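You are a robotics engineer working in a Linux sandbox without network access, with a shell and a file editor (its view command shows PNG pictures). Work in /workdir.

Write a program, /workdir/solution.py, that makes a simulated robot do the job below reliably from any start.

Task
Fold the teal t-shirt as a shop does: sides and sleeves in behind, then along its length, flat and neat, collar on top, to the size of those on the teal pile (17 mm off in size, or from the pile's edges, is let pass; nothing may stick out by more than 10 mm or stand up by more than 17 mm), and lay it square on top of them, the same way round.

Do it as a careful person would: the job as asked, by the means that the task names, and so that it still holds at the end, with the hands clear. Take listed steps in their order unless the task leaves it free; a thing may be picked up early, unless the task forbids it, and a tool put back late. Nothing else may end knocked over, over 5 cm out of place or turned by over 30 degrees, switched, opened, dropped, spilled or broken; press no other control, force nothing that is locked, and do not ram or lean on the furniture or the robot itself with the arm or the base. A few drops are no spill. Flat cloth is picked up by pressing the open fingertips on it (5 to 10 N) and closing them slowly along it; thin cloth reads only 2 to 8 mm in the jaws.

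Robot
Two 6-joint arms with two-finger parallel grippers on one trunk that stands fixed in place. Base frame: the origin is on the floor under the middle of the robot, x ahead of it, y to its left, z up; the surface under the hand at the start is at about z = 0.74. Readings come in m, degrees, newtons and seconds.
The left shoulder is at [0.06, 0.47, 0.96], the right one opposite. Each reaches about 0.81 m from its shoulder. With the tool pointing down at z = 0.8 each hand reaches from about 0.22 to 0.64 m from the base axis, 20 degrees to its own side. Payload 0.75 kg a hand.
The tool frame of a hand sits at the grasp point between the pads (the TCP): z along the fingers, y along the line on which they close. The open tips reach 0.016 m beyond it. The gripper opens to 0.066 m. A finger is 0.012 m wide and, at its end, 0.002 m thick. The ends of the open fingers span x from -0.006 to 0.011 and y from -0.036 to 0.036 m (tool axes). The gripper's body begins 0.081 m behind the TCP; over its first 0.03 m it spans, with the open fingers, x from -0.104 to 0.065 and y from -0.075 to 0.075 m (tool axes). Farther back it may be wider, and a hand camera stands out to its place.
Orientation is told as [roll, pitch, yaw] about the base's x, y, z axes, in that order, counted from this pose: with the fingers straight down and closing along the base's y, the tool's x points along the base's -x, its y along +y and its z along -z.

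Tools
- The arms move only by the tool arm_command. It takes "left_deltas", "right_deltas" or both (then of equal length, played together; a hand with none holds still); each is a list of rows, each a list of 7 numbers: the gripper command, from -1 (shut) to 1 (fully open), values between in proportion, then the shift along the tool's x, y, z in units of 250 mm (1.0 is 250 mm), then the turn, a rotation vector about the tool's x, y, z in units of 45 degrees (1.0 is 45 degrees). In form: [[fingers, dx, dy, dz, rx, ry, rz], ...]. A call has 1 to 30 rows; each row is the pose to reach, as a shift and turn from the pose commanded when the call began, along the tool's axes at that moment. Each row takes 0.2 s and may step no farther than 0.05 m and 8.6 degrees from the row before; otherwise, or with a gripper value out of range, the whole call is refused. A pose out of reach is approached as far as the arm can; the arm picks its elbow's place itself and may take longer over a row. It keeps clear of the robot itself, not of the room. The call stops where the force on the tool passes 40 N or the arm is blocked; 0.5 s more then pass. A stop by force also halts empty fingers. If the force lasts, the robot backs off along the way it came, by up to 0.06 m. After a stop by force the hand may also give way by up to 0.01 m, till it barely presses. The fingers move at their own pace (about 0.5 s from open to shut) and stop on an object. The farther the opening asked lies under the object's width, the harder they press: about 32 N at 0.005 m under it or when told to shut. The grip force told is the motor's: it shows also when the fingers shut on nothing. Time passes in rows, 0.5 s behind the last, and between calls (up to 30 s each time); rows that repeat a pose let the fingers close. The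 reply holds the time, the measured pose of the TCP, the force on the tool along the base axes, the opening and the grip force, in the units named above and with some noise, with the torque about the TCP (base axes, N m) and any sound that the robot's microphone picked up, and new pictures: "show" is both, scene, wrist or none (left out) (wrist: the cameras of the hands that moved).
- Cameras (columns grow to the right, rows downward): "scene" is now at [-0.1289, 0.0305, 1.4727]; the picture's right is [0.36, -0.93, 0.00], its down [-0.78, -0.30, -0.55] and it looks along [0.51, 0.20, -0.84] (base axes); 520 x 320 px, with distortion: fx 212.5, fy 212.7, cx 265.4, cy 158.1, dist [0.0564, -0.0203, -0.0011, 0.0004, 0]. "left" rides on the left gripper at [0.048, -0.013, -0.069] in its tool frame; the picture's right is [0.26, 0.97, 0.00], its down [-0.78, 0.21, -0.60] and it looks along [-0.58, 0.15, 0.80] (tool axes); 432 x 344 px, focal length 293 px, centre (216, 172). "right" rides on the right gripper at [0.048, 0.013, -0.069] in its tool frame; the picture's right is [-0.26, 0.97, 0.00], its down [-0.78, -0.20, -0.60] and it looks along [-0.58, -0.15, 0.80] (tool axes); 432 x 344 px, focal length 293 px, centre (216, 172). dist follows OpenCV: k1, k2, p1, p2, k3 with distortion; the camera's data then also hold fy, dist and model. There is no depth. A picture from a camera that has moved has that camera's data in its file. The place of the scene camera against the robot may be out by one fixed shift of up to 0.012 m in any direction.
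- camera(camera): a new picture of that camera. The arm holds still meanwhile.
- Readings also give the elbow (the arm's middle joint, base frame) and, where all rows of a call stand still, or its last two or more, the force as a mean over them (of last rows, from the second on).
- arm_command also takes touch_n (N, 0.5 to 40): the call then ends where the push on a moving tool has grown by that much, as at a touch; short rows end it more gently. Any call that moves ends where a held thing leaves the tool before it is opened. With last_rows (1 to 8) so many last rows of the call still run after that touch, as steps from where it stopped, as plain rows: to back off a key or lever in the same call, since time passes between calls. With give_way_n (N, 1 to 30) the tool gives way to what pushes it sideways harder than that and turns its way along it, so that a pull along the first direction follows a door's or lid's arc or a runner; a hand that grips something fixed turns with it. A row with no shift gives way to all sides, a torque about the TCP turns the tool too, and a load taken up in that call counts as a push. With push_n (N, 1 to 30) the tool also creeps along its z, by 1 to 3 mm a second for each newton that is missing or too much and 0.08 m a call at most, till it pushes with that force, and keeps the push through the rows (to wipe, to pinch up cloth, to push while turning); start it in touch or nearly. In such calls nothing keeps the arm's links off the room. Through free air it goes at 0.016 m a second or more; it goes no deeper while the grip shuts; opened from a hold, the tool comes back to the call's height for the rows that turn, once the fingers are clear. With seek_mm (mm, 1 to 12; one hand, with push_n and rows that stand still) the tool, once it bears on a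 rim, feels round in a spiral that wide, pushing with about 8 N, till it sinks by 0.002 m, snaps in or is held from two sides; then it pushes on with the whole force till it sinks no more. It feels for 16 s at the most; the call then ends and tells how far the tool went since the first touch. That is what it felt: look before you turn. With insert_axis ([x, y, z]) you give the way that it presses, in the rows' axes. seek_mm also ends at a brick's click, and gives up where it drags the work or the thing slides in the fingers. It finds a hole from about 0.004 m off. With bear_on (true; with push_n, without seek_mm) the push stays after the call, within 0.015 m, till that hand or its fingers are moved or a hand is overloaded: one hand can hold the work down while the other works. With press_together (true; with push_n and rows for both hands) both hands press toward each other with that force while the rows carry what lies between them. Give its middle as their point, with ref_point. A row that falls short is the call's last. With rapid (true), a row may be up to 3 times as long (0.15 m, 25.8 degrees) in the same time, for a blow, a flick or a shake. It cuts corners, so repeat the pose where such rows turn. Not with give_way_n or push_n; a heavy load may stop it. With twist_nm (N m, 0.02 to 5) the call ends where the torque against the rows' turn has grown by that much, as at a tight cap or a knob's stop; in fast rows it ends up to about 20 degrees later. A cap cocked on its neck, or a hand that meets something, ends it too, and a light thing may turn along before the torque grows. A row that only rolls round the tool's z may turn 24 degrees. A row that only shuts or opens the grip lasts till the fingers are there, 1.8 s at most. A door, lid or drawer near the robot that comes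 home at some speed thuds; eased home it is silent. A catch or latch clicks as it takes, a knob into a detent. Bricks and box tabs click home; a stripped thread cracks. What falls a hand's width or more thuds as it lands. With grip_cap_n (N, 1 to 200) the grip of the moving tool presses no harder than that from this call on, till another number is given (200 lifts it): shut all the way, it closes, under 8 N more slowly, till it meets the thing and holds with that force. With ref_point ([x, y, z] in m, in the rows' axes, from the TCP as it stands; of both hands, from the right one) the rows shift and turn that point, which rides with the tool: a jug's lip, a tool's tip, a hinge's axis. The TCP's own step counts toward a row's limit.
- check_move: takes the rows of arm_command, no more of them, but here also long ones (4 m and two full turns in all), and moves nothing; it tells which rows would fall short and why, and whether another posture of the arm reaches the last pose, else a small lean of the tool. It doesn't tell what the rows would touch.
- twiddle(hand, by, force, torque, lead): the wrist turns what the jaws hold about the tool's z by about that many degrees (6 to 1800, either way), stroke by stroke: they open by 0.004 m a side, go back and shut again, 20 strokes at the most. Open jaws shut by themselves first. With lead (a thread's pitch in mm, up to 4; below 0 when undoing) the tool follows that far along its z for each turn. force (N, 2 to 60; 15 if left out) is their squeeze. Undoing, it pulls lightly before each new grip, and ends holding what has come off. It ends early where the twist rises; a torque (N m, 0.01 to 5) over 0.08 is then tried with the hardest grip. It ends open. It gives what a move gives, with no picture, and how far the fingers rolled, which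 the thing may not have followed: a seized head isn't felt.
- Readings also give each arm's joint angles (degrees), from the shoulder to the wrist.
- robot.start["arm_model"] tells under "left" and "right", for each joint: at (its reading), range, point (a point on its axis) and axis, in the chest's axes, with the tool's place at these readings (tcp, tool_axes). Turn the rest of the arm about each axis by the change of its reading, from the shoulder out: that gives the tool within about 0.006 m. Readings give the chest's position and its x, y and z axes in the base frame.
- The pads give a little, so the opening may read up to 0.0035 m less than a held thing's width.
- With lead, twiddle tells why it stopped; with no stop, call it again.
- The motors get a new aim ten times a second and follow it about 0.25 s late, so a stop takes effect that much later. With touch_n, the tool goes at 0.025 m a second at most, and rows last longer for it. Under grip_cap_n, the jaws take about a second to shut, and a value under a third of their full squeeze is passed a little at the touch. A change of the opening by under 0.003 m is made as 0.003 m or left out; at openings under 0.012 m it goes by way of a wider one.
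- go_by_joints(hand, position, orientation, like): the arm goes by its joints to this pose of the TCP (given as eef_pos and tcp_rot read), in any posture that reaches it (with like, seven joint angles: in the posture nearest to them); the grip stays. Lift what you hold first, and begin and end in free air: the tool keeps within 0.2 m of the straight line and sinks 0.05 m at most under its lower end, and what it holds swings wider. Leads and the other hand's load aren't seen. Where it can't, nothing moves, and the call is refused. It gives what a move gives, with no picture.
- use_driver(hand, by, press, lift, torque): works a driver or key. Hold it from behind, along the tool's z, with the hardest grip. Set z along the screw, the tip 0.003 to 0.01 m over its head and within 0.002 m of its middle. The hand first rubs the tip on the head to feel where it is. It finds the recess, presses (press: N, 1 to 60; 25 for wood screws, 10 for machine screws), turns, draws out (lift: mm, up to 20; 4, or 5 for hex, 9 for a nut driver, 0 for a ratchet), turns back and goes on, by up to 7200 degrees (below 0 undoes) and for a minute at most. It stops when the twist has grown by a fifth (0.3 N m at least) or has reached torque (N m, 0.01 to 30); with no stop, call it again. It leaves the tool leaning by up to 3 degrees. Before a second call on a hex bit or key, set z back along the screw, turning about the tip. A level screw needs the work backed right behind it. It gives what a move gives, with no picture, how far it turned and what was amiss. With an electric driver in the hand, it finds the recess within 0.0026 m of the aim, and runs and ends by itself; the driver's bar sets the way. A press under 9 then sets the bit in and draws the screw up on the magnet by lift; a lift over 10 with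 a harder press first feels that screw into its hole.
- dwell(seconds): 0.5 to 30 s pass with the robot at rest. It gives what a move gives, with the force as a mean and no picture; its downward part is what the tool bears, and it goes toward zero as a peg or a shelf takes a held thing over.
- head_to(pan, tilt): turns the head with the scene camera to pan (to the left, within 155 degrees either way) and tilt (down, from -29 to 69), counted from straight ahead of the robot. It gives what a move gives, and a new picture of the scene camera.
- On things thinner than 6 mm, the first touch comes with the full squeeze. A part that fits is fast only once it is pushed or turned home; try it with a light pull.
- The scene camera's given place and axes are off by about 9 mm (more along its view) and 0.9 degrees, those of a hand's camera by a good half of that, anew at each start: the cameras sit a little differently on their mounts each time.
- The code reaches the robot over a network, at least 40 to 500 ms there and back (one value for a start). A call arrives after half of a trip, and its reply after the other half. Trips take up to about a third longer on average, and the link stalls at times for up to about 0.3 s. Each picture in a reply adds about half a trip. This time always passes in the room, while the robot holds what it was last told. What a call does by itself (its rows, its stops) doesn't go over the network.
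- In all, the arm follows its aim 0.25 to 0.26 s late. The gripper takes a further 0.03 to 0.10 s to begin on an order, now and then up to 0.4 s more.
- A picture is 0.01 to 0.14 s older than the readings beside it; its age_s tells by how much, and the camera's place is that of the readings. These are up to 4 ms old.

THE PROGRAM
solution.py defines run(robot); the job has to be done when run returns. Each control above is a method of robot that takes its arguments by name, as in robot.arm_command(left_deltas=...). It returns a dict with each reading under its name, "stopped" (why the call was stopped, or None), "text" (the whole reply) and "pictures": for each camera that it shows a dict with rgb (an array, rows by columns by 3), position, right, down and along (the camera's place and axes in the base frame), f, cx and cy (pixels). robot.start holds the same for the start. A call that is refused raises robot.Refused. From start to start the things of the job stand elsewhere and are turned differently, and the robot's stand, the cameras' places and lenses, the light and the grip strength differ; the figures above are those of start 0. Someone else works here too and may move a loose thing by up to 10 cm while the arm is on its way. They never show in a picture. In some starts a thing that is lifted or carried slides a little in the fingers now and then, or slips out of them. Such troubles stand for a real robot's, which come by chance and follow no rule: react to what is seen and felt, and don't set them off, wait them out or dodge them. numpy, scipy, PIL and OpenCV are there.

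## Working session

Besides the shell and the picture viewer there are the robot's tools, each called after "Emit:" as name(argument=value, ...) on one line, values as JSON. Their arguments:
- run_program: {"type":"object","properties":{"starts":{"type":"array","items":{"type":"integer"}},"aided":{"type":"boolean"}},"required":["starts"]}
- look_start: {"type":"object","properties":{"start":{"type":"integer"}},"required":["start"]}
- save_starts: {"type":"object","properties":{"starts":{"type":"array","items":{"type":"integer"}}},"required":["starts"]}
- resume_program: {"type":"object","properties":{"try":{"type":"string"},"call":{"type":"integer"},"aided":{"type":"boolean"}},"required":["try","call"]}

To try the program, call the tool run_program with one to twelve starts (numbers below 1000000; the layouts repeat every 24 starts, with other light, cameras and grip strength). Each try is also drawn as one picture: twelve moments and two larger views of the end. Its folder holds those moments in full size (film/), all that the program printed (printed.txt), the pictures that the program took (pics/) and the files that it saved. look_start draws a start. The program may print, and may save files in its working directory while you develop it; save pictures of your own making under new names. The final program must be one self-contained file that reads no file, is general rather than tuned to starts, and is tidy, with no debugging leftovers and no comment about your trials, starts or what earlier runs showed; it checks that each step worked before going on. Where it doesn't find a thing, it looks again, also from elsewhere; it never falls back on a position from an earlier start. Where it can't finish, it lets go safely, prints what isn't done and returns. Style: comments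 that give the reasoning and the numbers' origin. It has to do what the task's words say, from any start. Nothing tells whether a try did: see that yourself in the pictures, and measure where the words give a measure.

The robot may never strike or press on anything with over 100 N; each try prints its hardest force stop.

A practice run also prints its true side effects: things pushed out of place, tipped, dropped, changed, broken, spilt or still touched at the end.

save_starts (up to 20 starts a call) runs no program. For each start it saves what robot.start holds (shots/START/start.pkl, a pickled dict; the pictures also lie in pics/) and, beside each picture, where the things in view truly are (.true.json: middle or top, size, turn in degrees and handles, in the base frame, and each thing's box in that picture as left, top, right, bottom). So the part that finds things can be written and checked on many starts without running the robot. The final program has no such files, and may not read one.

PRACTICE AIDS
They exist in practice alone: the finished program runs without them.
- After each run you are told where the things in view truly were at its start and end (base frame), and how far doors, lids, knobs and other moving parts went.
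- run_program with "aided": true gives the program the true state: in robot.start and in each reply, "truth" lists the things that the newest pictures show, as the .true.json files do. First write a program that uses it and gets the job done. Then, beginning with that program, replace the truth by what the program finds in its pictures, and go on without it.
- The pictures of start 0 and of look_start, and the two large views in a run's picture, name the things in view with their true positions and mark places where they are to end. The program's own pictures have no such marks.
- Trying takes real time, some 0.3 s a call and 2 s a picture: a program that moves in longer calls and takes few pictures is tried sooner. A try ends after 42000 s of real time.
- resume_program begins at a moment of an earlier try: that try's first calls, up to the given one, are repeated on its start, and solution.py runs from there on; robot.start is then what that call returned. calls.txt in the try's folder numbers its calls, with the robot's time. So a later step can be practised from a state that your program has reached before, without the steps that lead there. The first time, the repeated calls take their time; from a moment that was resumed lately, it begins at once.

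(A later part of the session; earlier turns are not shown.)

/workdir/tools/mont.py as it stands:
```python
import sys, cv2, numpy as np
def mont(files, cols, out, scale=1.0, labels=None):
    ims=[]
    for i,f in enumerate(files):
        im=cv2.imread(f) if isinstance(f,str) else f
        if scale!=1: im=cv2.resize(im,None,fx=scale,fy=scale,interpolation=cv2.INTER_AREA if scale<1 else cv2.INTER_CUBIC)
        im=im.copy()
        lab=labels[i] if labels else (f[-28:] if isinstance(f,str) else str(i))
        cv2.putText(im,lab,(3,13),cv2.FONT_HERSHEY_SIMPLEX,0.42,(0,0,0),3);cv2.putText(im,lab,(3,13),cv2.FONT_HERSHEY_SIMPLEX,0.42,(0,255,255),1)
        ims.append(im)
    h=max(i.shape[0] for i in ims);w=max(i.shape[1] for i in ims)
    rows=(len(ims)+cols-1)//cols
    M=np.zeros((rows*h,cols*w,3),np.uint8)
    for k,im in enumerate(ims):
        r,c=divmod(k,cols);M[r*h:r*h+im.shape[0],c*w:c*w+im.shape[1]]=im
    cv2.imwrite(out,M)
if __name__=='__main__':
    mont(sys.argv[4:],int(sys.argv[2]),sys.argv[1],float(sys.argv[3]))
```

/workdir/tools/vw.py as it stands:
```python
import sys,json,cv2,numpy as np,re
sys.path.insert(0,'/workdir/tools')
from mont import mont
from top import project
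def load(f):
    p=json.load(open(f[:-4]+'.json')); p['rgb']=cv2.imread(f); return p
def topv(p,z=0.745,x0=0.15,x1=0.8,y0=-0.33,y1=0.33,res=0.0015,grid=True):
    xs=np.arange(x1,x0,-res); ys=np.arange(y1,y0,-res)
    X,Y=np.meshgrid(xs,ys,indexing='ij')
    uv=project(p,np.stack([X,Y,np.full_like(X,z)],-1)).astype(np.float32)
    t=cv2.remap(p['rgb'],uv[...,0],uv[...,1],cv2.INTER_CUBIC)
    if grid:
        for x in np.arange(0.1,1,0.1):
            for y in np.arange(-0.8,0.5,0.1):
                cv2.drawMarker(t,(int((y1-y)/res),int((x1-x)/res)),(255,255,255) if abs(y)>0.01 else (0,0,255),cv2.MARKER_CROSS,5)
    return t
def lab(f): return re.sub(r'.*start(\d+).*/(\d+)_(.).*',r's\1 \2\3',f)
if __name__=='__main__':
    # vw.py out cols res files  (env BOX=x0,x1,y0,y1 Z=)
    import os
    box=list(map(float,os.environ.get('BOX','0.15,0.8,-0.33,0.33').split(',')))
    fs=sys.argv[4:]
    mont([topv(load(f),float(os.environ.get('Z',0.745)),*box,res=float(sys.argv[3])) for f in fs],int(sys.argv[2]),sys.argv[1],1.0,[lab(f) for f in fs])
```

```bash
cd /workdir && sed -n 620,880p src/c_job.py; cat src/z_dev.py; cat exp/p5.py; cat tools/pics.py
```

```text
        A shirt that comes to lie badly is hung up anew by its far side, which also turns it over.
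        """
        crosswise = False
        for _ in range(5):
            try:
                if crosswise:
                    self.attempt(self.pinch_far_side)
                    self.carry({h: reaching(h, self.arms.tip(h) + [-0.03, 0, 0.12], self.arms.aim[h].axes)
                                for h in HANDS})
                else:
                    self.attempt(self.spread)
                    self.attempt(self.pinch_open_side, 2)
                self.lay_crosswise()
                self.fold_near_side()
                self.smooth(*self.body_frame(self.shirt()))
                crosswise = True
                if self.half_folded():
                    return
            except Trouble:
                crosswise = False
                self.put_down()
        raise Trouble('the shirt does not come to lie flat')

    # ---- the other folds

    def fold_far_side(self):
        """Folds the far side and its sleeve in, so that a strip as wide as the pile is left."""
        frame, length = self.body_frame(self.shirt())
        if not frame.near(CROSSWISE, 0.06, 8):
            self.smooth(frame, length)
        self.pinch_far_side()
        _, frame = self.near_fold_frame()
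        along, across, yaw = frame.along, frame.across, heading(frame.along)
        (cuff_along, cuff), (hem_along, hem) = (frame.of(self.arms.tip(hand)) for hand in HANDS)
        fold, hem_fold = STRIP
        cuff_end, hem_end = 2 * fold - cuff, 2 * hem_fold - hem
        # Where a fold runs aslant of the shirt, what is folded over it also shifts along the shirt.
        cuff_slant = (NEAR_FOLD[0] - NEAR_FOLD[1]) / 0.315
        hem_slant = cuff_slant + (fold - hem_fold - NEAR_FOLD[0] + NEAR_FOLD[1]) / 0.22

        def sides(at_cuff, at_hem, turn, lean):
            """Each hand's place is given across the shirt and over the table; leaning, the fingers lay it flat."""
            left = over(frame.at(cuff_along - cuff_slant * (cuff - at_cuff[0]), at_cuff[0]), at_cuff[1])
            right = over(frame.at(hem_along - hem_slant * (hem - at_hem[0]), at_hem[0]), at_hem[1])
            return {'left': reaching('left', left, leaned(pitched(yaw + turn), -across, min(lean, 12))),
                    'right': reaching('right', right, leaned(pitched(yaw + lean / 2), -across, lean))}
        self.carry(sides((cuff - 0.04, 0.055), (hem - 0.012, 0.035), 15, 0),
                   sides((hem_fold + 0.01, 0.11), (hem_fold + 0.005, 0.072), 0, 0),
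                   sides((cuff_end + 0.07, 0.08), (hem_end + 0.035, 0.058), -5, 8), step=0.035)
        # The hands stop short and go on by what the strip is still too wide: a fold moves half as far as its edge.
        # They stay over the layers below, so as not to drag them. The round folds bulge by 11 mm in all.
        rest, middle = 0.025, np.arange(-0.05, 0.07, 0.02)
        for _ in range(3):
            station = sides((cuff_end + rest, 0.022), (hem_end + rest, 0.022), -6, 16)
            self.carry(self.against_trail(station), step=0.03, show='both')
            outline = self.shirt(0.008)
            width = np.median(frame.rim(outline, 1, middle) + frame.rim(outline, -1, middle))
            excess = width - 0.011 - np.interp(0, (cuff_along, hem_along), STRIP)
            if excess < 0.003:
                break
            rest -= min(2 * excess, 0.04)
        self.let_go(left=-0.03 * unit(across + 0.3 * along), right=-0.02 * across)

    def fold_length(self):
        """Lays the hem half over the sleeves, so that they stay in when the shirt is turned over."""
        if self.strip_astray():
            self.smooth(self.strip(), SHIRT_LENGTH, CROSSWISE.moved(0, 0, 3))
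        outline, strip = self.shirt(), self.strip()

        def near_edge(outline):
            """The frame of the strip's near edge at the sleeves, and the frame of its middle there."""
            middle = strip.moved(strip.of(outline)[:, 0].min() + 0.1)
            point, normal = edge(outline, -strip.across, middle.origin, 0.06)
            return Frame(point, left_of(normal)), middle
        # The hanging hem half will hide the far edge, so the near one has to tell where the middle is.
        edge_to_middle = Frame.way_to(*near_edge(outline))
        # The left hand reaches only the near corner, and only aslant; pitched, the hands also clear each other.
        corners = {}
        for hand, pitch in zip(HANDS, (29, -10)):
            aside, yaw = -SIDE[hand] * strip.across, heading(strip.along) + 90 - 35 * SIDE[hand]
            outward = unit(strip.along + aside)
            corners[hand] = Corner(farthest(outline, outward), outward, -0.01 * (strip.along + aside),
                                   direction(yaw - 90), yaw, pitch, roll=7)
        places = self.pinch(corners, via=[{h: Pose(over(c.place + [0, 0.1 * SIDE[h]], 0.16), pitched(c.yaw, c.pitch))
                                           for h, c in corners.items()}])
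        left, right = (strip.of(self.arms.tip(hand)) for hand in HANDS)
        start, (askew, half) = (left + right) / 2, (right - left) / 2
        # The hem reaches beyond the grips by their distance from it and by the 19 mm that the pinch gathered.
        end = HEM_SHORT + np.mean([strip.of(place)[0] for place in places.values()]) - start[0] + 0.019

        def hem(frame, along, height, slope, leans):
            """The grip that is nearer the hem's edge leads in the cloth's own direction, or the strip hangs askew."""
            ahead, up = askew * direction(slope)
            return {h: reaching(h, over(frame.at(along - SIDE[h] * ahead, -SIDE[h] * (half + 0.003)),
                                        height - SIDE[h] * up),
                                leaned(pitched(corners[h].yaw, corners[h].pitch), -SIDE[h] * frame.along, lean))
                    for h, lean in zip(HANDS, leans)}
        # The hands share too little room for the whole fold, so they first draw the strip on, to y = -0.195.
        grip = strip.moved(*start)
        self.carry(hem(grip, 0.02, 0.1, 50, (8, 0)), step=0.035)
        self.carry(self.against_trail(hem(grip, grip.origin[1] + 0.195, 0.225, 75, (18, 0))), step=0.035, show='both')
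        outline = self.shirt()
        collar = near_edge(outline)[0].moved(*edge_to_middle)
        # The hands stay as far off the strip's middle as they gripped it; the hem falls 3 mm outward.
        collar = collar.moved(collar.of(outline)[:, 0].min(), 0.8 * start[1] - 0.003)
        self.carry(hem(collar, end + 0.17, 0.22, 90, (12, 0)), hem(collar, end + 0.05, 0.095, 120, (4, 16)),
                   step=0.04, show='both')
        self.carry(self.against_trail(hem(collar, end, 0.032, 170, (0, 26))), step=0.03, show='both')
        self.let_go(left=-0.03 * collar.along, right=-0.03 * collar.along)

    # ---- onto the pile

    def stage(self):
        """Turns the folded shirt's collar end toward the robot; it lags the fingers by a twelfth of the turn."""
        shirt = self.packet(direction(-90))[0]
        for _ in range(3):
            lag = shirt.turn_to(STAGE) / 12
            self.slide(shirt, STAGE.moved(0, 0, lag), 0.03, 4, skew=min(40, 6 * lag))
            shirt = self.packet(STAGE.along)[0]
            if shirt.near(STAGE, 0.03, 10):
                return
        raise Trouble('the folded shirt does not slide')

    def true_up(self):
        """Pushes the pile's top shirt back where it has slipped off those below it to the left."""
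        pieces = self.view('scene').patches(grid_round(self.pile.origin, 0.25, 0.002), 2 / 3 * PILE_HEIGHT)
        slip = np.median(self.pile.rim(np.vstack([self.pile.origin, *pieces]), -1, (-0.05, 0, 0.05))) - PILE_WIDTH / 2
        # A neat pile reads up to 15 mm; the shirts' round edges make a slip look 15 mm less than it is.
        stroke = Stroke(self.pile, -90, slip + 0.025, 0)
        if slip > 0.022 and stroke.possible(0):
            self.push_pile(stroke)

    def fetch_pile(self):
        """Slides the pile onto the bench: one hand brings it within reach of both, and both turn it."""
        self.track_pile()
        for _ in range(14):
            way = BENCH.origin - self.pile.origin
            if way[1] > 0.03:
                # Short legs: even if the top shirt came along alone, its middle would stay over the others.
                leg = unit(way) * min(np.linalg.norm(way) + 0.01, 0.08)
                self.drag_pile(Frame(self.pile.origin + leg, self.pile.along))
            else:
                # The soft arms take up about 7 degrees of a turn.
                goal = BENCH.moved(0, 0, np.clip(2 * self.pile.turn_to(BENCH), -7, 7))
                self.slide(self.pile, goal, PILE_HEIGHT + 0.02, 6, part=0.006)
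                self.find_pile(goal)
            self.true_up()
            if self.pile.near(BENCH, 0.025, 8):
                return
        if not self.pile.near(BENCH, 0.045, 15):
            raise Trouble('the pile does not slide')

    def turn_onto_pile(self):
        """Takes the folded shirt by both ends of its crease, lets it hang and lays it face up on the pile."""
        shirt, length = self.packet(STAGE.along)
        # The hands lean apart. The left one has to lean far to reach the pile, and does so from the first.
        pitch = {'left': -28, 'right': -12}

        def holding(frame, along, half, height, lean=0):
            yaw = heading(frame.along)
            return {h: reaching(h, over(frame.at(along, half * SIDE[h]), height),
                                leaned(pitched(yaw + (90 - lean / 2) * SIDE[h], pitch[h]), -frame.along, lean))
                    for h in HANDS}
        # The bite is 40 mm deep: a side that is not caught inside the crease would swing open.
        self.pinch({h: Corner(shirt.at(length / 2 - 0.008, 0.09 * SIDE[h]), unit(SIDE[h] * shirt.across + shirt.along),
                              -0.015 * shirt.along - 0.023 * SIDE[h] * shirt.across, shirt.along,
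                              heading(shirt.along) + 90 * SIDE[h], pitch[h], roll=3, opening=0.056, height=0.015,
                              shape='rounded') for h in HANDS},
                   hover=0.075, via=[holding(shirt, 0.1, 0.1, 0.2)])
        left, right = (self.arms.tip(hand)[:2] for hand in HANDS)
        start, half = Frame((left + right) / 2, -left_of(unit(left - right))), np.linalg.norm(left - right) / 2
        # How far the grips seem aside and askew on the shirt is partly the cameras' error: make up for 40 % of it.
        _, aside, askew = shirt.way_to(start)
        goal = self.pile.moved(-PILE_LENGTH / 2, 0.4 * aside, -0.4 * askew).moved(*LAY)

        def at(along, height, lean):
            return holding(goal, along, half + 0.002, PILE_HEIGHT + height, lean)
        # Slowly, or the sides swing open.
        self.carry(holding(start, 0, half, 0.06), step=0.03, show='both')
        self.carry(holding(start, 0, half + 0.002, 0.3), step=0.04)
        self.carry(at(0.19, 0.235, 18), step=0.016, show='both')
        # The collar end touches down at the pile's far end, and the rest is lowered toward the robot.
        # A hand that sags by 1 mm more than the other would shift that end by 1.5 mm.
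        for along, height in (0.193, 0.195), (0.168, 0.165), (0.13, 0.127), (0.083, 0.09), (0.037, 0.057), (0, 0.024):
            self.carry(self.against_trail(at(along, height, 15 + 15 * along)), step=0.02, show='both')
        self.let_go(left=-0.028 * goal.along, right=-0.028 * goal.along)

    def pat(self):
        """Presses the air out from under the shirt's thickest places: the shoulders, the sleeves and the crease."""
        def above(place, height):
            tip = over(self.pile.at(*place), PILE_HEIGHT + height)
            return {'right': reaching('right', tip, pitched(heading(self.pile.along)), gap=OPEN)}
        rows = (0.095, 0.022), (0.06, -0.04), (0.02, 0.03), (-0.035, -0.04), (-0.092, 0.04)
        places = [(along, side * across) for along, across in rows for side in (1, -1)]
        self.arms.move(above(places[0], 0.1))
        for place in places:
            self.arms.move(*(above(place, height) for height in (0.06, 0.008, 0.008, 0.07)), step=0.035)
        self.stand_back(hands=('right',))

    def lay_on_pile(self):
        """Lays the shirt on, and checks from above that it keeps within 17 mm of the pile's edges."""
        # From this far the hand's camera is off by centimetres, but by the same in each look.
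        seen = self.pile.way_to(self.from_above(PILE_HEIGHT)[0])
        self.attempt(self.turn_onto_pile, 2)
        self.pat()
        self.laid = self.folded(PILE_HEIGHT + 0.026, self.pile).way_to(self.pile)
        outline = self.pile.moved(*seen).of(self.from_above(PILE_HEIGHT + 0.013)[1])
        if np.max(np.abs(outline) - (PILE_LENGTH / 2, PILE_WIDTH / 2)) > 0.017:
            raise Trouble('the shirt does not lie square on the pile')

    def return_pile(self):
        """Pushes the pile back by its lowest shirt: pressing on top would slide the folded shirt off.

        It may end 5 cm and 30 degrees from its place; the aim is half of that.
        """
        for _ in range(9):
            strokes = [] if self.pile.near(self.home, 0.025, 15) else way_home(self.pile, self.home)[1]
            if not strokes:
                break
            self.push_pile(strokes[0])
        if not self.pile.near(self.home, 0.04, 25):
            raise Trouble('the pile is not back in its place')

    def give_up(self):
        """Lets go of the shirt and leaves the pile in its place."""
        self.put_down()
        if self.home is not None:
            self.track_pile()
            self.return_pile()


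def run(robot):
    job = Job(robot)
    steps = [('finding the pile', job.survey),
             ('folding the first side in', job.fold_first_side),
             ('folding the second side in', lambda: job.attempt(job.fold_far_side, 2)),
             ('folding the shirt along its length', lambda: job.attempt(job.fold_length, 2)),
             ('turning the folded shirt', job.stage),
             ('fetching the pile', job.fetch_pile),
             ('laying the shirt square on the pile', job.lay_on_pile),
             ('putting the pile back', job.return_pile)]
    # An outline that has no shape to speak of ends in an error of numpy's or OpenCV's.
    mishaps = Trouble, robot.Refused, ValueError, cv2.error
    try:
        while steps:
            steps[0][1]()
            del steps[0]
        print('Done: the shirt lies folded on the pile.')
    except mishaps as trouble:
        print(f'Stopped, since {trouble}. Not done: {", ".join(name for name, _ in steps[:-1] or steps)}.')
        try:
            job.give_up()
        except mishaps as trouble:
            print(f'The pile may not be in its place, since {trouble}.')

# ======================= development harness (not part of the final program)
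import inspect, pickle, time, os
LOGF = open('log.txt', 'w')
def say(*a): print(*[np.round(x, 4).tolist() if isinstance(x, np.ndarray) else x for x in a], file=LOGF, flush=True)
def things(r):
    t = r.get('truth'); return (t['things'] if isinstance(t, dict) else t) or []
def true_shirt(r):
    t = [x for x in things(r) if x['name'] == 'teal t-shirt']; return t[0] if t else None
def variant(batch):
    for k in range(100):
        try: os.close(os.open(f'/tmp/variant_{batch}_{k}', os.O_CREAT | os.O_EXCL)); return k
        except FileExistsError: pass
class Tap:
    def __init__(s, robot):
        s.r = robot; s.start = robot.start; s.Refused = robot.Refused; s.t0 = time.time(); s.log = [('start', dict(robot.start), None)]; s.notes = []
    def __getattr__(s, name):
        def call(**kw):
            f = inspect.currentframe().f_back; names = []; arms = None
            while f and f.f_code.co_name not in ('run', 'core_run'):
                if f.f_code.co_name == 'move': arms = f.f_locals.get('self'); rows = f.f_locals['rows']; last = f.f_locals['last']
                elif not f.f_code.co_name.startswith(('<', 'wrapped')): names.append(f.f_code.co_name)
                f = f.f_back
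            r = getattr(s.r, name)(**kw)
            hs = [h for h in HANDS if h + '_deltas' in kw]
            tag = '.'.join(names[::-1]) + ('!' if 'push_n' in kw else '') + ' ' + ('both' if len(hs) == 2 else hs[0] if hs else name)
            s.log.append((tag, dict(r), {h: tuple(rows[h][last]) for h in hs} if arms else None))
            say(f"[{len(s.log)-1}] {tag} t={r.get('time_s')} real={time.time()-s.t0:.0f}", r.get('stopped') or '', [l for l in r['text'].split('\n') if 'reach' in l or 'sound' in l] or '')
            for h in hs:
                R = tool_axes(r[h + '_tcp_rot']); tip = np.array(r[h + '_eef_pos']) + TIP * R[:, 2]
                m = min(slack(h, p.tip, p.axes) for p in rows[h][1:])
                say('    ', h, 'tip', tip, r[h + '_tcp_rot'], 'err', np.round(1000 * (tip - rows[h][last].tip)).astype(int), 'F', r[h + '_contact_force'], 'gap', r[h + '_finger_gap'], f'!!slack {m:.3f}' if m < -0.002 else '', f"!!j7 {r[h+'_joint angles'][6]}" if abs(r[h+'_joint angles'][6])>168 else '')
            t = true_shirt(r)
            if t: say('     shirt', t['own_corners'], t['neck'], t['top_z'])
            return r
        return call
    def save(s):
        def small(p): return dict(p, rgb=cv2.imencode('.jpg', np.asarray(p['rgb'], np.uint8), [cv2.IMWRITE_JPEG_QUALITY, 96, cv2.IMWRITE_JPEG_SAMPLING_FACTOR, cv2.IMWRITE_JPEG_SAMPLING_FACTOR_444])[1])
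        pickle.dump([(t, dict(r, pictures={k: small(p) for k, p in (r.get('pictures') or {}).items()}), c) for t, r, c in s.log], open('log.pkl', 'wb'))
def load_log(path):
    L = pickle.load(open(path, 'rb'))
    for _, r, _ in L:
        for p in (r.get('pictures') or {}).values():
            if np.ndim(p['rgb']) < 3: p['rgb'] = cv2.imdecode(p['rgb'], cv2.IMREAD_COLOR)
    return L

import glob
def resumed(robot,run):
    for d in glob.glob(f'/workdir/runs/{run}_start*'):
        if f"t={robot.start['time_s']} " not in open(d+'/log.txt').read(): continue
        for i,(t,r,c) in enumerate(load_log(d+'/log.pkl')):
            if r['time_s']==robot.start['time_s'] and np.allclose(r['left_eef_pos'],robot.start['left_eef_pos'],atol=0.0006) and np.allclose(r['right_eef_pos'],robot.start['right_eef_pos'],atol=0.0006):
                j=Job(robot); j.correction,p=pickle.load(open(d+'/state.pkl','rb')); j.pile=Frame(*p)
                pickle.dump((j.correction,tuple(j.pile)),open('state.pkl','wb'))
                if c: j.arms.aim.update({h:Pose(*p) for h,p in c.items()})
                j.arms.reading=r
                return j,int(d.split('start')[-1]),t
def resumed_aside(robot,run):
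    for d in glob.glob(f'/workdir/runs/{run}_start*'):
        T=open(d+'/log.txt').read(); k=T.find(f"t={robot.start['time_s']} ")
        if k<0 or 'stand_back' not in T[T.rfind('\n',0,k):k]: continue
        j=Job(robot); j.correction,p=pickle.load(open(d+'/state.pkl','rb')); j.home=Frame(*pickle.load(open(d+'/home.pkl','rb')))
        x,y,h=map(float,re.findall(r'> folded -> F\((.*?),(.*?),(.*?)\)',T[:k])[-1]); j.pile=Frame(np.array([x,y]),direction(h))
        pickle.dump((j.correction,tuple(j.pile)),open('state.pkl','wb'))
        j.arms.aim={h: Pose(np.array([0.3, 0.45 * SIDE[h], 1.12]), pitched(-20 * SIDE[h], 25), OPEN) for h in HANDS}
        j.stand_back()
        return j,int(d.split('start')[-1])
def tell(j,tag=''):
    r=j.arms.reading; T=true_shirt(r); p=[x for x in things(r) if x['name'].startswith('fold') and x['centre'][2]>0.785]
    if T and p:
        f=Frame(np.array(p[0]['centre'][:2]),direction(p[0]['yaw']+90)); c=np.array(T['corners'])
        say('TELL',tag,p[0]['centre'],p[0]['yaw'],np.round(1000*np.c_[f.of(c),c[:,2]-0.802]).astype(int).tolist(),T['top_z'])
def slabs(j,tag):
    S=sorted([x for x in things(j.arms.reading) if x['name'].startswith('fold')],key=lambda x:-x['centre'][2])
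    say('SLABS',tag,[(x['centre'][0],x['centre'][1],x['yaw']+90) for x in S])
def scan(j,place,height=0.02,back=True):
    axes = pitched(bearing('right', place) - 150, -37)
    camera = axes @ np.array([0.048, 0.013, -0.069 - TIP]); side=np.append(axes[:2,1],0)
    for k in (-1,1):
        st={'right': Pose(over(place, height + 0.33) - camera+0.04*k*side+0.03*np.append(unit(axes[:2,0]),0)*-1, axes, OPEN)}
        j.arms.move(st,st,st,show='wrist')
    if back: j.stand_back()
def _spy(name):
    f=getattr(Job,name)
    def wrapped(self,*a,**k):
        r=f(self,*a,**k); say('  >',name,*[x for x in a if isinstance(x,str)],*([a[1].place] if name=='corner_close_up' else []),'->',short(r)); return r
    setattr(Job,name,wrapped)
def short(r):
    if isinstance(r,Frame): return f"F({r.origin[0]:.3f},{r.origin[1]:.3f},{heading(r.along):.1f})"
    if isinstance(r,tuple): return ' '.join(short(x) for x in r)
    return str(np.round(r,4)) if isinstance(r,(float,np.ndarray)) else str(r)
for n in ('corner_close_up','rectangle','body_frame','folded','half_folded'): _spy(n)
def _mishap(self,*a): Exception.__init__(self,*a); say('MISHAP',inspect.currentframe().f_back.f_code.co_name,*a)
Trouble.__init__=_mishap
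def _after(name,g):
    f=getattr(Job,name)
    def wrapped(self,*a,**k):
        r=f(self,*a,**k); g(self); return r
    setattr(Job,name,wrapped)
def _keep(j): pickle.dump((j.correction,tuple(j.pile)),open('state.pkl','wb')); pickle.dump(tuple(j.home),open('home.pkl','wb')); say('HOME',short(j.home)); slabs(j,'start')
_after('survey',_keep)
_after('fetch_pile',lambda j:slabs(j,'fetched'))
_after('turn_onto_pile',lambda j:tell(j,'laid'))
_after('pat',lambda j:tell(j,'patted'))
_after('return_pile',lambda j:(slabs(j,'home'),tell(j,'end')))
def rep(j):
    T=true_shirt(j.arms.reading); f=inspect.currentframe().f_back.f_back
    if not T or f.f_code.co_name!='turn_onto_pile': return
    l,r=(j.arms.tip(h) for h in HANDS); m=(l+r)/2; f=Frame(m[:2],-left_of(unit((l-r)[:2])))
    say('REP',*[f"{nm} {np.round(1000*np.r_[f.of(p),p[2]-m[2]]).astype(int)}" for nm,p in zip(('h0','h1','c0','c1','neck'),T['own_corners']+[T['neck']])],'tilt',round(1000*(l-r)[2]),'span',round(1000*np.linalg.norm(l-r)),'head',round(heading(f.along),1))
_after('carry',rep); _after('pinch',rep)
_way=way_home
def way_home(pile,home,most=4,margin=0.0,bound=np.inf):
    r=_way(pile,home,most,margin,bound)
    if not margin: say('PLAN',short(pile),round(r[0],3),[(s.side,round(s.length,3),round(s.bend*s.length),short(s.end())) for s in r[1]])
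    return r
whole=run
def run(robot):
    t=Tap(robot)
    try: job(t)
    except Trouble as e: say('TROUBLE',e); print('TROUBLE',e)
    finally: t.save()
def _peek(f,h):
    def g(j): j.look_down(f,h); j.stand_back()
    return g
_after('fold_far_side',_peek(Frame(np.array([0.37,0.12]),direction(0)),0.0))
_after('stage',_peek(STAGE,0.02))
def job(robot):
    say('variant 0'); whole(robot)
# pics.py out cols scale run cam tagregex[:k] [starts]   -> montage of pictures in log.pkl; cam 'top' = rectified scene
import sys,pickle,re,glob,os,cv2,numpy as np
sys.path.insert(0,'/workdir/tools')
from mont import mont
from vw import topv
def load_log(path):
    L = pickle.load(open(path, 'rb'))
    for _, r, _ in L:
        for p in (r.get('pictures') or {}).values():
            if np.ndim(p['rgb']) < 3: p['rgb'] = cv2.imdecode(p['rgb'], cv2.IMREAD_COLOR)
    return L
out,cols,scale,run=sys.argv[1],int(sys.argv[2]),float(sys.argv[3]),sys.argv[4]
specs=sys.argv[5].split(',')
ds=sorted(glob.glob(f'/workdir/runs/{run}_start*'),key=lambda d:int(d.split('start')[-1]))
if len(sys.argv)>6: ds=[f'/workdir/runs/{run}_start{s}' for s in sys.argv[6].split(',')]
box=list(map(float,os.environ.get('BOX','0.18,0.72,-0.29,0.29').split(',')))
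crop=os.environ.get('CROP')
ims=[];labs=[]
for d in ds:
    try: L=load_log(d+'/log.pkl')
    except Exception as e: continue
    v=open(d+'/log.txt').readline().split()[1:2]
    for sp in specs:
        cam,tag,*k=sp.split(':')
        c={'top':'scene','s':'scene','l':'left','r':'right','tl':'left','tr':'right'}[cam]
        hits=[(t,r['pictures'][c]) for t,r,_ in L if re.search(tag,t) and c in (r.get('pictures') or {})]
        if k:
            try: hits=[hits[int(k[0])]]
            except IndexError: hits=[]
        if not hits and len(specs)>1 and ims: ims.append(np.zeros_like(ims[-1])); labs.append('')
        for t,p in hits:
            p=dict(p); p['rgb']=np.ascontiguousarray(p['rgb'][...,::-1])
            if cam[0]=='t': im=topv(p,float(os.environ.get('Z',0.745)),*box,res=0.002/scale)
            else:
                im=p['rgb']
                if crop: x0,y0,x1,y1=map(int,crop.split(',')); im=im[y0:y1,x0:x1]
                im=cv2.resize(im,None,fx=scale,fy=scale,interpolation=cv2.INTER_AREA if scale<1 else cv2.INTER_CUBIC)
            ims.append(im); labs.append(f"s{d.split('start')[-1]} v{''.join(v)} {t}")
mont(ims,cols,out,1.0,labs)
```

```bash
cd /workdir && grep -n "^\[\|MISHAP" runs/096_start323/log.txt | cut -c1-220 | head -120
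```

```text
2:[1] survey.calibrate.stand_back both t=2.3 real=2  
6:[2] survey.calibrate.turn_head head_to t=3.5 real=3  
8:[3] survey.calibrate both t=6.2 real=5  
12:[4] survey.calibrate both t=7.9 real=6  
16:[5] survey.calibrate both t=9.6 real=7  
20:[6] survey.calibrate both t=11.5 real=9  
24:[7] survey.calibrate both t=13.7 real=10  
28:[8] survey.calibrate.stand_back both t=16.4 real=12  
36:[9] fold_first_side.attempt.spread.pinch both t=19.8 real=14  
42:[10] fold_first_side.attempt.spread.pinch both t=21.2 real=23  
46:[11] fold_first_side.attempt.spread.pinch both t=22.0 real=34  
50:[12] fold_first_side.attempt.spread.pinch! both t=30.1 real=167  
54:[13] fold_first_side.attempt.spread.carry both t=33.3 real=220 stopped in row 11 (right hand): the held thing left the tool; the commanded pose is now the measured one 
58:MISHAP carry the cloth slipped out of the fingers
59:[14] fold_first_side.attempt.put_down both t=37.3 real=275  
63:[15] fold_first_side.attempt.put_down.let_go.stand_back both t=41.5 real=311  
68:[16] fold_first_side.attempt.spread.pinch both t=44.8 real=313  
74:[17] fold_first_side.attempt.spread.pinch both t=45.9 real=320  
78:[18] fold_first_side.attempt.spread.pinch both t=46.7 real=331  
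82:[19] fold_first_side.attempt.spread.pinch! both t=54.9 real=464  
86:[20] fold_first_side.attempt.spread.carry both t=58.0 real=507 stopped in row 11 (right hand): the held thing left the tool; the commanded pose is now the measured one 
90:MISHAP carry the cloth slipped out of the fingers
91:[21] fold_first_side.attempt.put_down both t=62.0 real=557  
95:[22] fold_first_side.attempt.put_down.let_go.stand_back both t=66.5 real=605  
100:[23] fold_first_side.attempt.spread.pinch both t=69.8 real=607 stopped in row 14 (left hand): the arm was blocked (arm near the other arm); the commanded pose is now the measured one 
104:MISHAP pinch a corner cannot be reached
105:[24] fold_first_side.attempt.put_down.let_go.stand_back both t=73.9 real=609  
109:[25] fold_first_side.put_down.let_go.stand_back both t=77.5 real=611  
114:[26] fold_first_side.attempt.spread.pinch both t=81.0 real=617  
120:[27] fold_first_side.attempt.spread.pinch both t=82.3 real=635  ['right hand out of reach, approached as far as the arm can: row 1 (row 1: the arm would meet the other arm; short by 0.029 m and 3.0 degrees)']
124:MISHAP pinch a corner cannot be reached
125:[28] fold_first_side.attempt.put_down.let_go.stand_back both t=87.2 real=674  
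130:[29] fold_first_side.attempt.spread.pinch both t=90.6 real=676 stopped in row 14 (right hand): the force on the tool passed its limit at 56 N (the readings are from after the stop) (hand on the other arm); the comman
134:MISHAP pinch a corner cannot be reached
135:[30] fold_first_side.attempt.put_down.let_go.stand_back both t=94.7 real=679  
140:[31] fold_first_side.attempt.spread.pinch both t=98.2 real=683  
146:[32] fold_first_side.attempt.spread.pinch both t=99.6 real=701  ['right hand out of reach, approached as far as the arm can: row 1 (row 1: the arm would meet the other arm; short by 0.026 m and 2.0 degrees)']
150:MISHAP pinch a corner cannot be reached
151:[33] fold_first_side.attempt.put_down.let_go.stand_back both t=103.8 real=741  
155:[34] fold_first_side.put_down.let_go.stand_back both t=107.6 real=744  
160:[35] fold_first_side.attempt.spread.pinch both t=111.0 real=746 stopped in row 14 (right hand): the force on the tool passed its limit at 53 N (the readings are from after the stop) (hand on the other arm); the comma
164:MISHAP pinch a corner cannot be reached
165:[36] fold_first_side.attempt.put_down.let_go.stand_back both t=115.2 real=749  
170:[37] fold_first_side.attempt.spread.pinch both t=118.7 real=754  
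176:[38] fold_first_side.attempt.spread.pinch both t=120.1 real=775  ['right hand out of reach, approached as far as the arm can: row 1 (row 1: the arm would meet the other arm; short by 0.013 m and 0.0 degrees)']
180:[39] fold_first_side.attempt.spread.pinch both t=121.4 real=795  ['right hand out of reach, approached as far as the arm can: row 1 (row 1: the arm would meet the other arm; short by 0.015 m and 1.0 degrees)']
184:[40] fold_first_side.attempt.spread.pinch! both t=126.4 real=910  
188:[41] fold_first_side.attempt.spread.carry both t=129.6 real=968  
192:MISHAP spread the hands hold more than the sleeves
193:[42] fold_first_side.attempt.put_down both t=133.2 real=1017  ['left hand out of reach, approached as far as the arm can: row 14 (row 14: the arm would meet the other arm; short by 0.007 m and 1.0 degrees)']
197:[43] fold_first_side.attempt.put_down.let_go.stand_back both t=137.6 real=1037  
202:[44] fold_first_side.attempt.spread.pinch both t=140.7 real=1039  
207:MISHAP pinch a corner is not where it was seen
208:[45] fold_first_side.attempt.put_down.let_go.stand_back both t=144.6 real=1042  
212:[46] fold_first_side.put_down.let_go.stand_back both t=147.2 real=1044  ['left hand out of reach, approached as far as the arm can: row 7 (row 7: joint 5 at its end (1 is at the shoulder); short by 0.034 m and 0.0 de
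216:[47] fold_first_side.put_down.let_go.stand_back.free left t=148.6 real=1044  ['left hand out of reach, approached as far as the arm can: row 1 (row 1: joint 5 at its end (1 is at the shoulder); short by 0.035 m and 0
219:[48] fold_first_side.put_down.let_go.stand_back.free go_by_joints t=150.7 real=1046  
221:[49] fold_first_side.put_down.let_go.stand_back.free right t=151.9 real=1046  ['right hand out of reach, approached as far as the arm can: row 1 (row 1: joint 5 at its end (1 is at the shoulder); short by 0.034 m and
224:[50] fold_first_side.put_down.let_go.stand_back.free go_by_joints t=154.0 real=1048  
226:[51] fold_first_side.put_down.let_go.stand_back both t=154.8 real=1048  
231:[52] fold_first_side.attempt.spread.pinch both t=157.9 real=1050  
237:[53] fold_first_side.attempt.spread.pinch both t=159.5 real=1060  
241:[54] fold_first_side.attempt.spread.pinch both t=160.3 real=1066  
245:[55] fold_first_side.attempt.spread.pinch! both t=163.7 real=1108  
249:[56] fold_first_side.attempt.spread.carry both t=166.6 real=1145  
253:MISHAP spread the hands hold more than the sleeves
254:[57] fold_first_side.attempt.put_down both t=170.4 real=1194  
258:[58] fold_first_side.attempt.put_down.let_go.stand_back both t=174.6 real=1226  
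263:[59] fold_first_side.attempt.spread.pinch both t=177.9 real=1229  
269:[60] fold_first_side.attempt.spread.pinch both t=179.3 real=1235  
273:[61] fold_first_side.attempt.spread.pinch both t=180.1 real=1242  
277:[62] fold_first_side.attempt.spread.pinch! both t=192.8 real=1415  
281:[63] fold_first_side.attempt.spread.carry both t=195.8 real=1459  
285:MISHAP spread the hands hold more than the sleeves
286:[64] fold_first_side.attempt.put_down both t=199.4 real=1526  
290:[65] fold_first_side.attempt.put_down.let_go.stand_back both t=203.6 real=1581  
295:[66] fold_first_side.attempt.spread.pinch both t=206.5 real=1584  
301:[67] fold_first_side.attempt.spread.pinch both t=207.9 real=1597  
305:[68] fold_first_side.attempt.spread.pinch both t=208.7 real=1608  
309:[69] fold_first_side.attempt.spread.pinch! both t=212.5 real=1678  
313:[70] fold_first_side.attempt.spread.carry both t=215.4 real=1728  
317:MISHAP spread the hands hold more than the sleeves
318:[71] fold_first_side.attempt.put_down both t=219.3 real=1778  
322:[72] fold_first_side.attempt.put_down.let_go.stand_back both t=223.4 real=1808  
326:[73] fold_first_side.put_down.let_go.stand_back both t=227.0 real=1811  
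331:[74] fold_first_side.attempt.spread.pinch both t=229.9 real=1813  
337:[75] fold_first_side.attempt.spread.pinch both t=231.3 real=1817  
341:[76] fold_first_side.attempt.spread.pinch both t=232.1 real=1822  
345:[77] fold_first_side.attempt.spread.pinch! both t=236.1 real=1895  
349:[78] fold_first_side.attempt.spread.carry both t=239.0 real=1956  
353:MISHAP spread the hands hold more than the sleeves
354:[79] fold_first_side.attempt.put_down both t=243.0 real=2014  
358:[80] fold_first_side.attempt.put_down.let_go.stand_back both t=251.7 real=2127  
363:[81] fold_first_side.attempt.spread.pinch both t=254.6 real=2129  
369:[82] fold_first_side.attempt.spread.pinch both t=255.9 real=2140  
373:[83] fold_first_side.attempt.spread.pinch both t=256.7 real=2151  
377:[84] fold_first_side.attempt.spread.pinch! both t=265.3 real=2320  
381:[85] fold_first_side.attempt.spread.carry both t=268.2 real=2392  
385:MISHAP spread the hands hold more than the sleeves
386:[86] fold_first_side.attempt.put_down both t=272.2 real=2481  
390:[87] fold_first_side.attempt.put_down.let_go.stand_back both t=276.5 real=2547  
395:[88] fold_first_side.attempt.spread.pinch both t=279.4 real=2549  
401:[89] fold_first_side.attempt.spread.pinch both t=280.8 real=2565  
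405:[90] fold_first_side.attempt.spread.pinch both t=281.6 real=2579  
409:[91] fold_first_side.attempt.spread.pinch! both t=286.0 real=2684  
413:[92] fold_first_side.attempt.spread.carry both t=288.9 real=2752  
417:[93] fold_first_side.attempt.spread.carry both t=290.9 real=2805  
421:[94] fold_first_side.attempt.spread.carry both t=294.7 real=2899  
425:[95] fold_first_side.attempt.spread.let_go.stand_back both t=298.7 real=2929  
430:[96] fold_first_side.attempt.pinch_open_side.pinch both t=302.2 real=2932  ['left hand out of reach, approached as far as the arm can: row 14 (row 14: the arm would meet the other arm; short by 0.007 m and 0.0 degree
436:[97] fold_first_side.attempt.pinch_open_side.pinch both t=303.1 real=2933  ['left hand out of reach, approached as far as the arm can: row 1 (row 1: the arm would meet the other arm; short by 0.022 m and 4.0 degrees)
440:MISHAP pinch a corner cannot be reached
441:[98] fold_first_side.attempt.put_down.let_go.stand_back both t=304.5 real=2935  ['left hand out of reach, approached as far as the arm can: row 4 (row 4: the arm would meet the other arm; short by 0.025 m and 0.0 deg
445:[99] fold_first_side.attempt.put_down.let_go.stand_back.free left t=305.9 real=2936  ['left hand out of reach, approached as far as the arm can: row 1 (row 1: the arm would meet the other arm; short by 0.03 m and 0.0
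448:[100] give_up.put_down.let_go.stand_back both t=307.5 real=2938  ['left hand out of reach, approached as far as the arm can: row 4 (row 4: the arm would meet the other arm; short by 0.024 m and 0.0 degrees)', 'right 
452:[101] give_up.put_down.let_go.stand_back.free left t=308.3 real=2938  ['left hand out of reach, approached as far as the arm can: row 1 (row 1: the arm would meet the other arm; short by 0.033 m and 0.0 degrees)']
455:[102] give_up.put_down.let_go.stand_back.free go_by_joints t=310.9 real=2940  
457:[103] give_up.put_down.let_go.stand_back.free right t=312.0 real=2941  
460:[104] give_up.put_down.let_go.stand_back.free go_by_joints t=314.3 real=2942  
462:[105] give_up.put_down.let_go.stand_back both t=315.1 real=2943  
```

```bash
cd /workdir && grep -n "^\[\|MISHAP" runs/096_start327/log.txt | cut -c1-200 | head -120; BOX=0.18,0.8,-0.4,0.4 python3 tools/pics.py /tmp/a.png 5 0.75 096 'top:stand_back' 323
```

```text
2:[1] survey.calibrate.stand_back both t=2.5 real=2  
6:[2] survey.calibrate.turn_head head_to t=4.1 real=3  
8:[3] survey.calibrate both t=7.0 real=5  
12:[4] survey.calibrate both t=9.1 real=7  
16:[5] survey.calibrate both t=11.2 real=9  
20:[6] survey.calibrate both t=13.5 real=10  
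24:[7] survey.calibrate both t=16.0 real=12  
28:[8] survey.calibrate.stand_back both t=19.2 real=14  
36:[9] fold_first_side.attempt.spread.pinch both t=23.0 real=16  
42:[10] fold_first_side.attempt.spread.pinch both t=24.2 real=20  
46:[11] fold_first_side.attempt.spread.pinch both t=25.3 real=35  
50:[12] fold_first_side.attempt.spread.pinch! both t=33.8 real=177  
54:[13] fold_first_side.attempt.spread.carry both t=37.3 real=227  
58:MISHAP spread the hands hold more than the sleeves
59:[14] fold_first_side.attempt.put_down both t=41.5 real=288  
63:[15] fold_first_side.attempt.put_down.let_go.stand_back both t=46.6 real=338  
68:[16] fold_first_side.attempt.spread.pinch both t=50.3 real=340  
74:[17] fold_first_side.attempt.spread.pinch both t=52.0 real=350  
78:[18] fold_first_side.attempt.spread.pinch both t=52.9 real=363  
82:[19] fold_first_side.attempt.spread.pinch! both t=61.5 real=526  
86:[20] fold_first_side.attempt.spread.carry both t=65.4 real=584  
90:MISHAP spread the hands hold more than the sleeves
91:[21] fold_first_side.attempt.put_down both t=70.0 real=637  
95:[22] fold_first_side.attempt.put_down.let_go.stand_back both t=79.2 real=736  
100:[23] fold_first_side.attempt.spread.pinch both t=82.7 real=738  
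106:[24] fold_first_side.attempt.spread.pinch both t=83.9 real=741  
110:[25] fold_first_side.attempt.spread.pinch both t=84.8 real=750  
114:[26] fold_first_side.attempt.spread.pinch! both t=97.6 real=913  
118:[27] fold_first_side.attempt.spread.carry both t=101.1 real=953  
122:[28] fold_first_side.attempt.spread.carry both t=103.2 real=974  
126:[29] fold_first_side.attempt.spread.carry both t=107.2 real=1012  
130:[30] fold_first_side.attempt.spread.let_go.stand_back both t=111.2 real=1033  
135:MISHAP pinch_open_side the shirt did not come open
136:[31] fold_first_side.attempt.put_down.let_go.stand_back both t=114.9 real=1035  
141:MISHAP pinch_open_side the shirt did not come open
142:[32] fold_first_side.attempt.put_down.let_go.stand_back both t=118.6 real=1038  
146:[33] fold_first_side.put_down.let_go.stand_back both t=122.3 real=1040  
151:[34] fold_first_side.attempt.spread.pinch both t=125.2 real=1042  
157:[35] fold_first_side.attempt.spread.pinch both t=126.9 real=1048  
161:[36] fold_first_side.attempt.spread.pinch both t=128.1 real=1059  
165:[37] fold_first_side.attempt.spread.pinch! both t=132.8 real=1114  
169:[38] fold_first_side.attempt.spread.carry both t=136.3 real=1160  
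173:[39] fold_first_side.attempt.spread.carry both t=138.6 real=1189  
177:[40] fold_first_side.attempt.spread.carry both t=142.6 real=1241  
181:[41] fold_first_side.attempt.spread.let_go.stand_back both t=146.7 real=1272  
186:MISHAP pinch_open_side the shirt did not come open
187:[42] fold_first_side.attempt.put_down.let_go.stand_back both t=150.5 real=1275  
192:MISHAP pinch_open_side the shirt did not come open
193:[43] fold_first_side.attempt.put_down.let_go.stand_back both t=154.4 real=1277  
197:[44] fold_first_side.put_down.let_go.stand_back both t=158.2 real=1279  
202:[45] fold_first_side.attempt.spread.pinch both t=161.1 real=1281  
208:[46] fold_first_side.attempt.spread.pinch both t=162.8 real=1290  
212:[47] fold_first_side.attempt.spread.pinch both t=163.9 real=1301  
216:[48] fold_first_side.attempt.spread.pinch! both t=173.0 real=1427  
220:[49] fold_first_side.attempt.spread.carry both t=176.3 real=1481  
224:[50] fold_first_side.attempt.spread.carry both t=178.5 real=1512  
228:[51] fold_first_side.attempt.spread.carry both t=182.6 real=1574  
232:[52] fold_first_side.attempt.spread.let_go.stand_back both t=186.5 real=1607  
237:MISHAP pinch_open_side the shirt did not come open
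238:[53] fold_first_side.attempt.put_down.let_go.stand_back both t=190.2 real=1610  
243:MISHAP pinch_open_side the shirt did not come open
244:[54] fold_first_side.attempt.put_down.let_go.stand_back both t=194.0 real=1612  
248:[55] fold_first_side.put_down.let_go.stand_back both t=197.7 real=1615  
253:[56] fold_first_side.attempt.spread.pinch both t=200.8 real=1617  
259:[57] fold_first_side.attempt.spread.pinch both t=202.4 real=1628  
263:[58] fold_first_side.attempt.spread.pinch both t=203.4 real=1642  
267:[59] fold_first_side.attempt.spread.pinch! both t=207.0 real=1706  
271:[60] fold_first_side.attempt.spread.carry both t=210.3 real=1760  
275:[61] fold_first_side.attempt.spread.carry both t=212.5 real=1791  
279:[62] fold_first_side.attempt.spread.carry both t=216.6 real=1852  
283:[63] fold_first_side.attempt.spread.let_go.stand_back both t=220.6 real=1879  
288:[64] fold_first_side.attempt.pinch_open_side.pinch both t=224.5 real=1882  ['left hand out of reach, approached as far as the arm can: row 15 (row 15: the arm would meet the other arm; short by 0.
292:MISHAP pinch a corner cannot be reached
293:[65] fold_first_side.attempt.put_down.let_go.stand_back both t=229.1 real=1885  
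298:[66] fold_first_side.attempt.pinch_open_side.pinch both t=233.0 real=1888 stopped in row 15 (left hand): the arm was blocked (arm near the other arm); the commanded pose is now the measured one ['
302:MISHAP pinch a corner cannot be reached
303:[67] fold_first_side.attempt.put_down.let_go.stand_back both t=237.4 real=1891  
307:[68] fold_first_side.put_down.let_go.stand_back both t=241.3 real=1893  
312:[69] fold_first_side.attempt.spread.pinch both t=244.4 real=1896  
318:[70] fold_first_side.attempt.spread.pinch both t=245.8 real=1897  
322:[71] fold_first_side.attempt.spread.pinch both t=246.9 real=1903  
326:[72] fold_first_side.attempt.spread.pinch! both t=259.7 real=2123  
330:[73] fold_first_side.attempt.spread.carry both t=263.0 real=2185  
334:[74] fold_first_side.attempt.spread.carry both t=265.4 real=2226  
338:[75] fold_first_side.attempt.spread.carry both t=269.4 real=2302  
342:[76] fold_first_side.attempt.spread.let_go.stand_back both t=277.9 real=2419  
347:MISHAP pinch_open_side the shirt did not come open
348:[77] fold_first_side.attempt.put_down.let_go.stand_back both t=281.9 real=2422  
353:MISHAP pinch_open_side the shirt did not come open
354:[78] fold_first_side.attempt.put_down.let_go.stand_back both t=285.6 real=2425  
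358:[79] fold_first_side.put_down.let_go.stand_back both t=289.3 real=2428  
362:MISHAP fold_first_side the shirt does not come to lie flat
363:[80] give_up.put_down.let_go.stand_back both t=293.1 real=2431  
```

View /tmp/a.png

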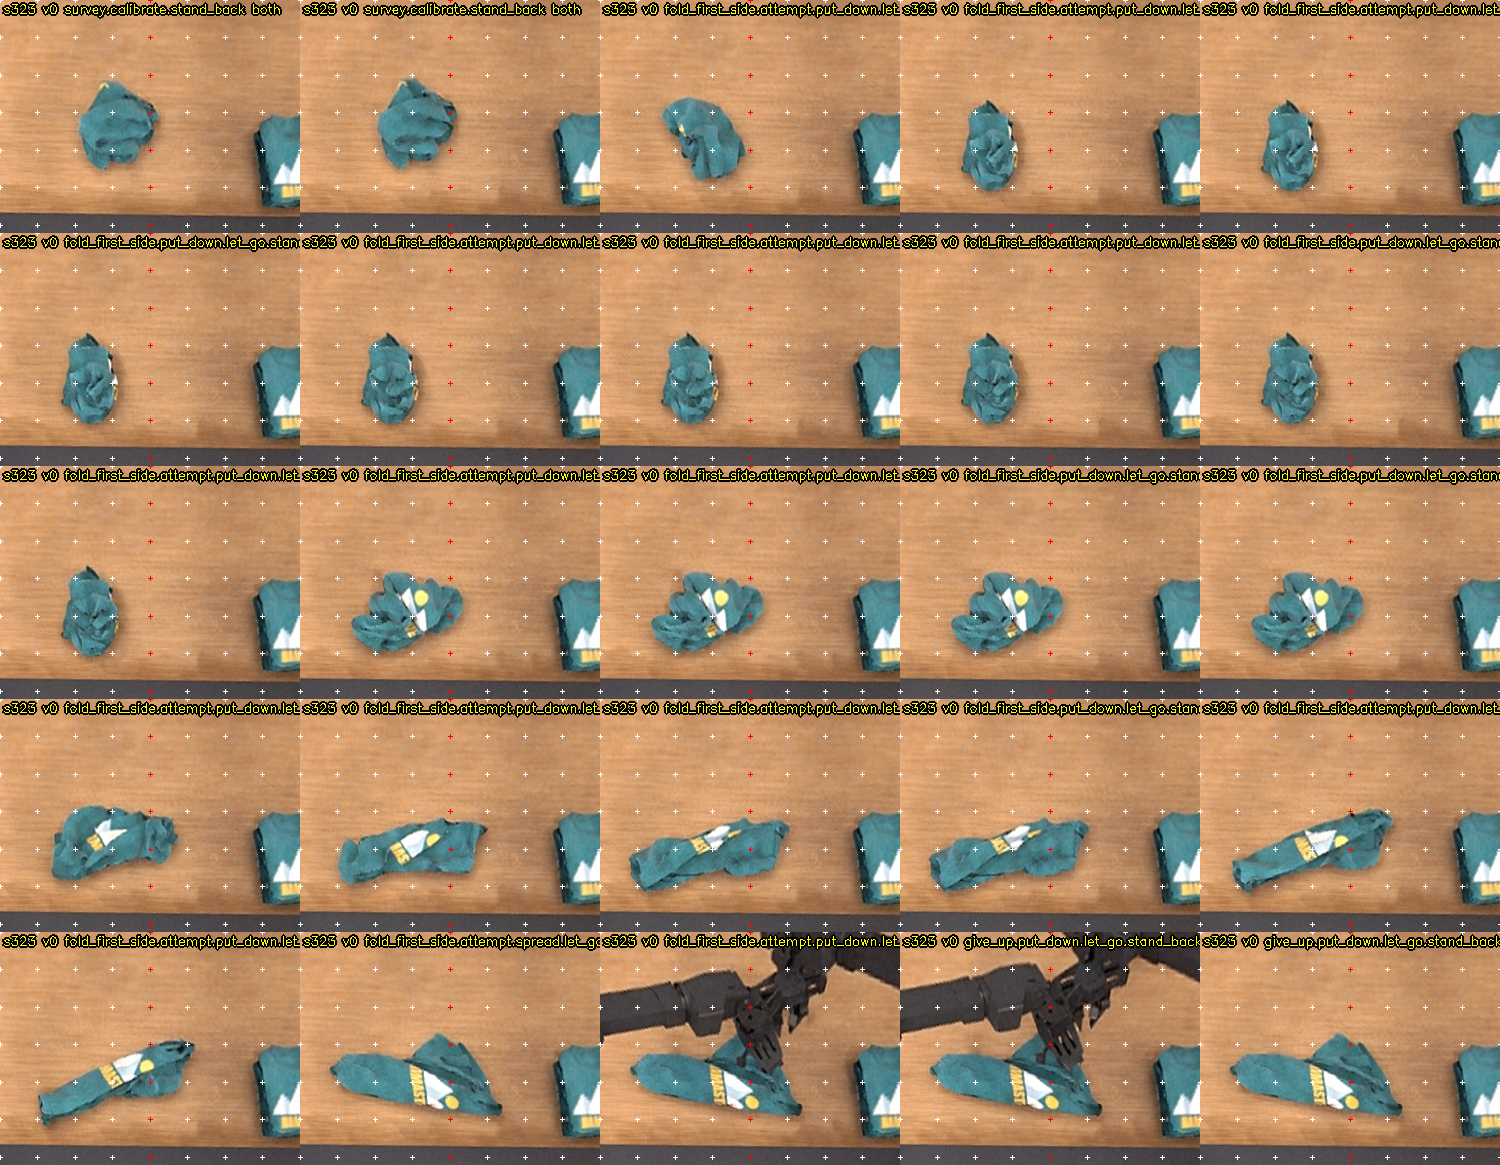

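```bash
cd /workdir && BOX=0.2,0.7,-0.25,0.35 python3 tools/pics.py /tmp/a.png 4 1.2 096 'top:calibrate.stand_back:-1'; ls shots | wc -l; ls shots | sort -n | tr '\n' ' '
```

```text
20
0 1 2 3 4 5 6 7 8 9 10 11 12 13 14 15 16 17 18 19 
```

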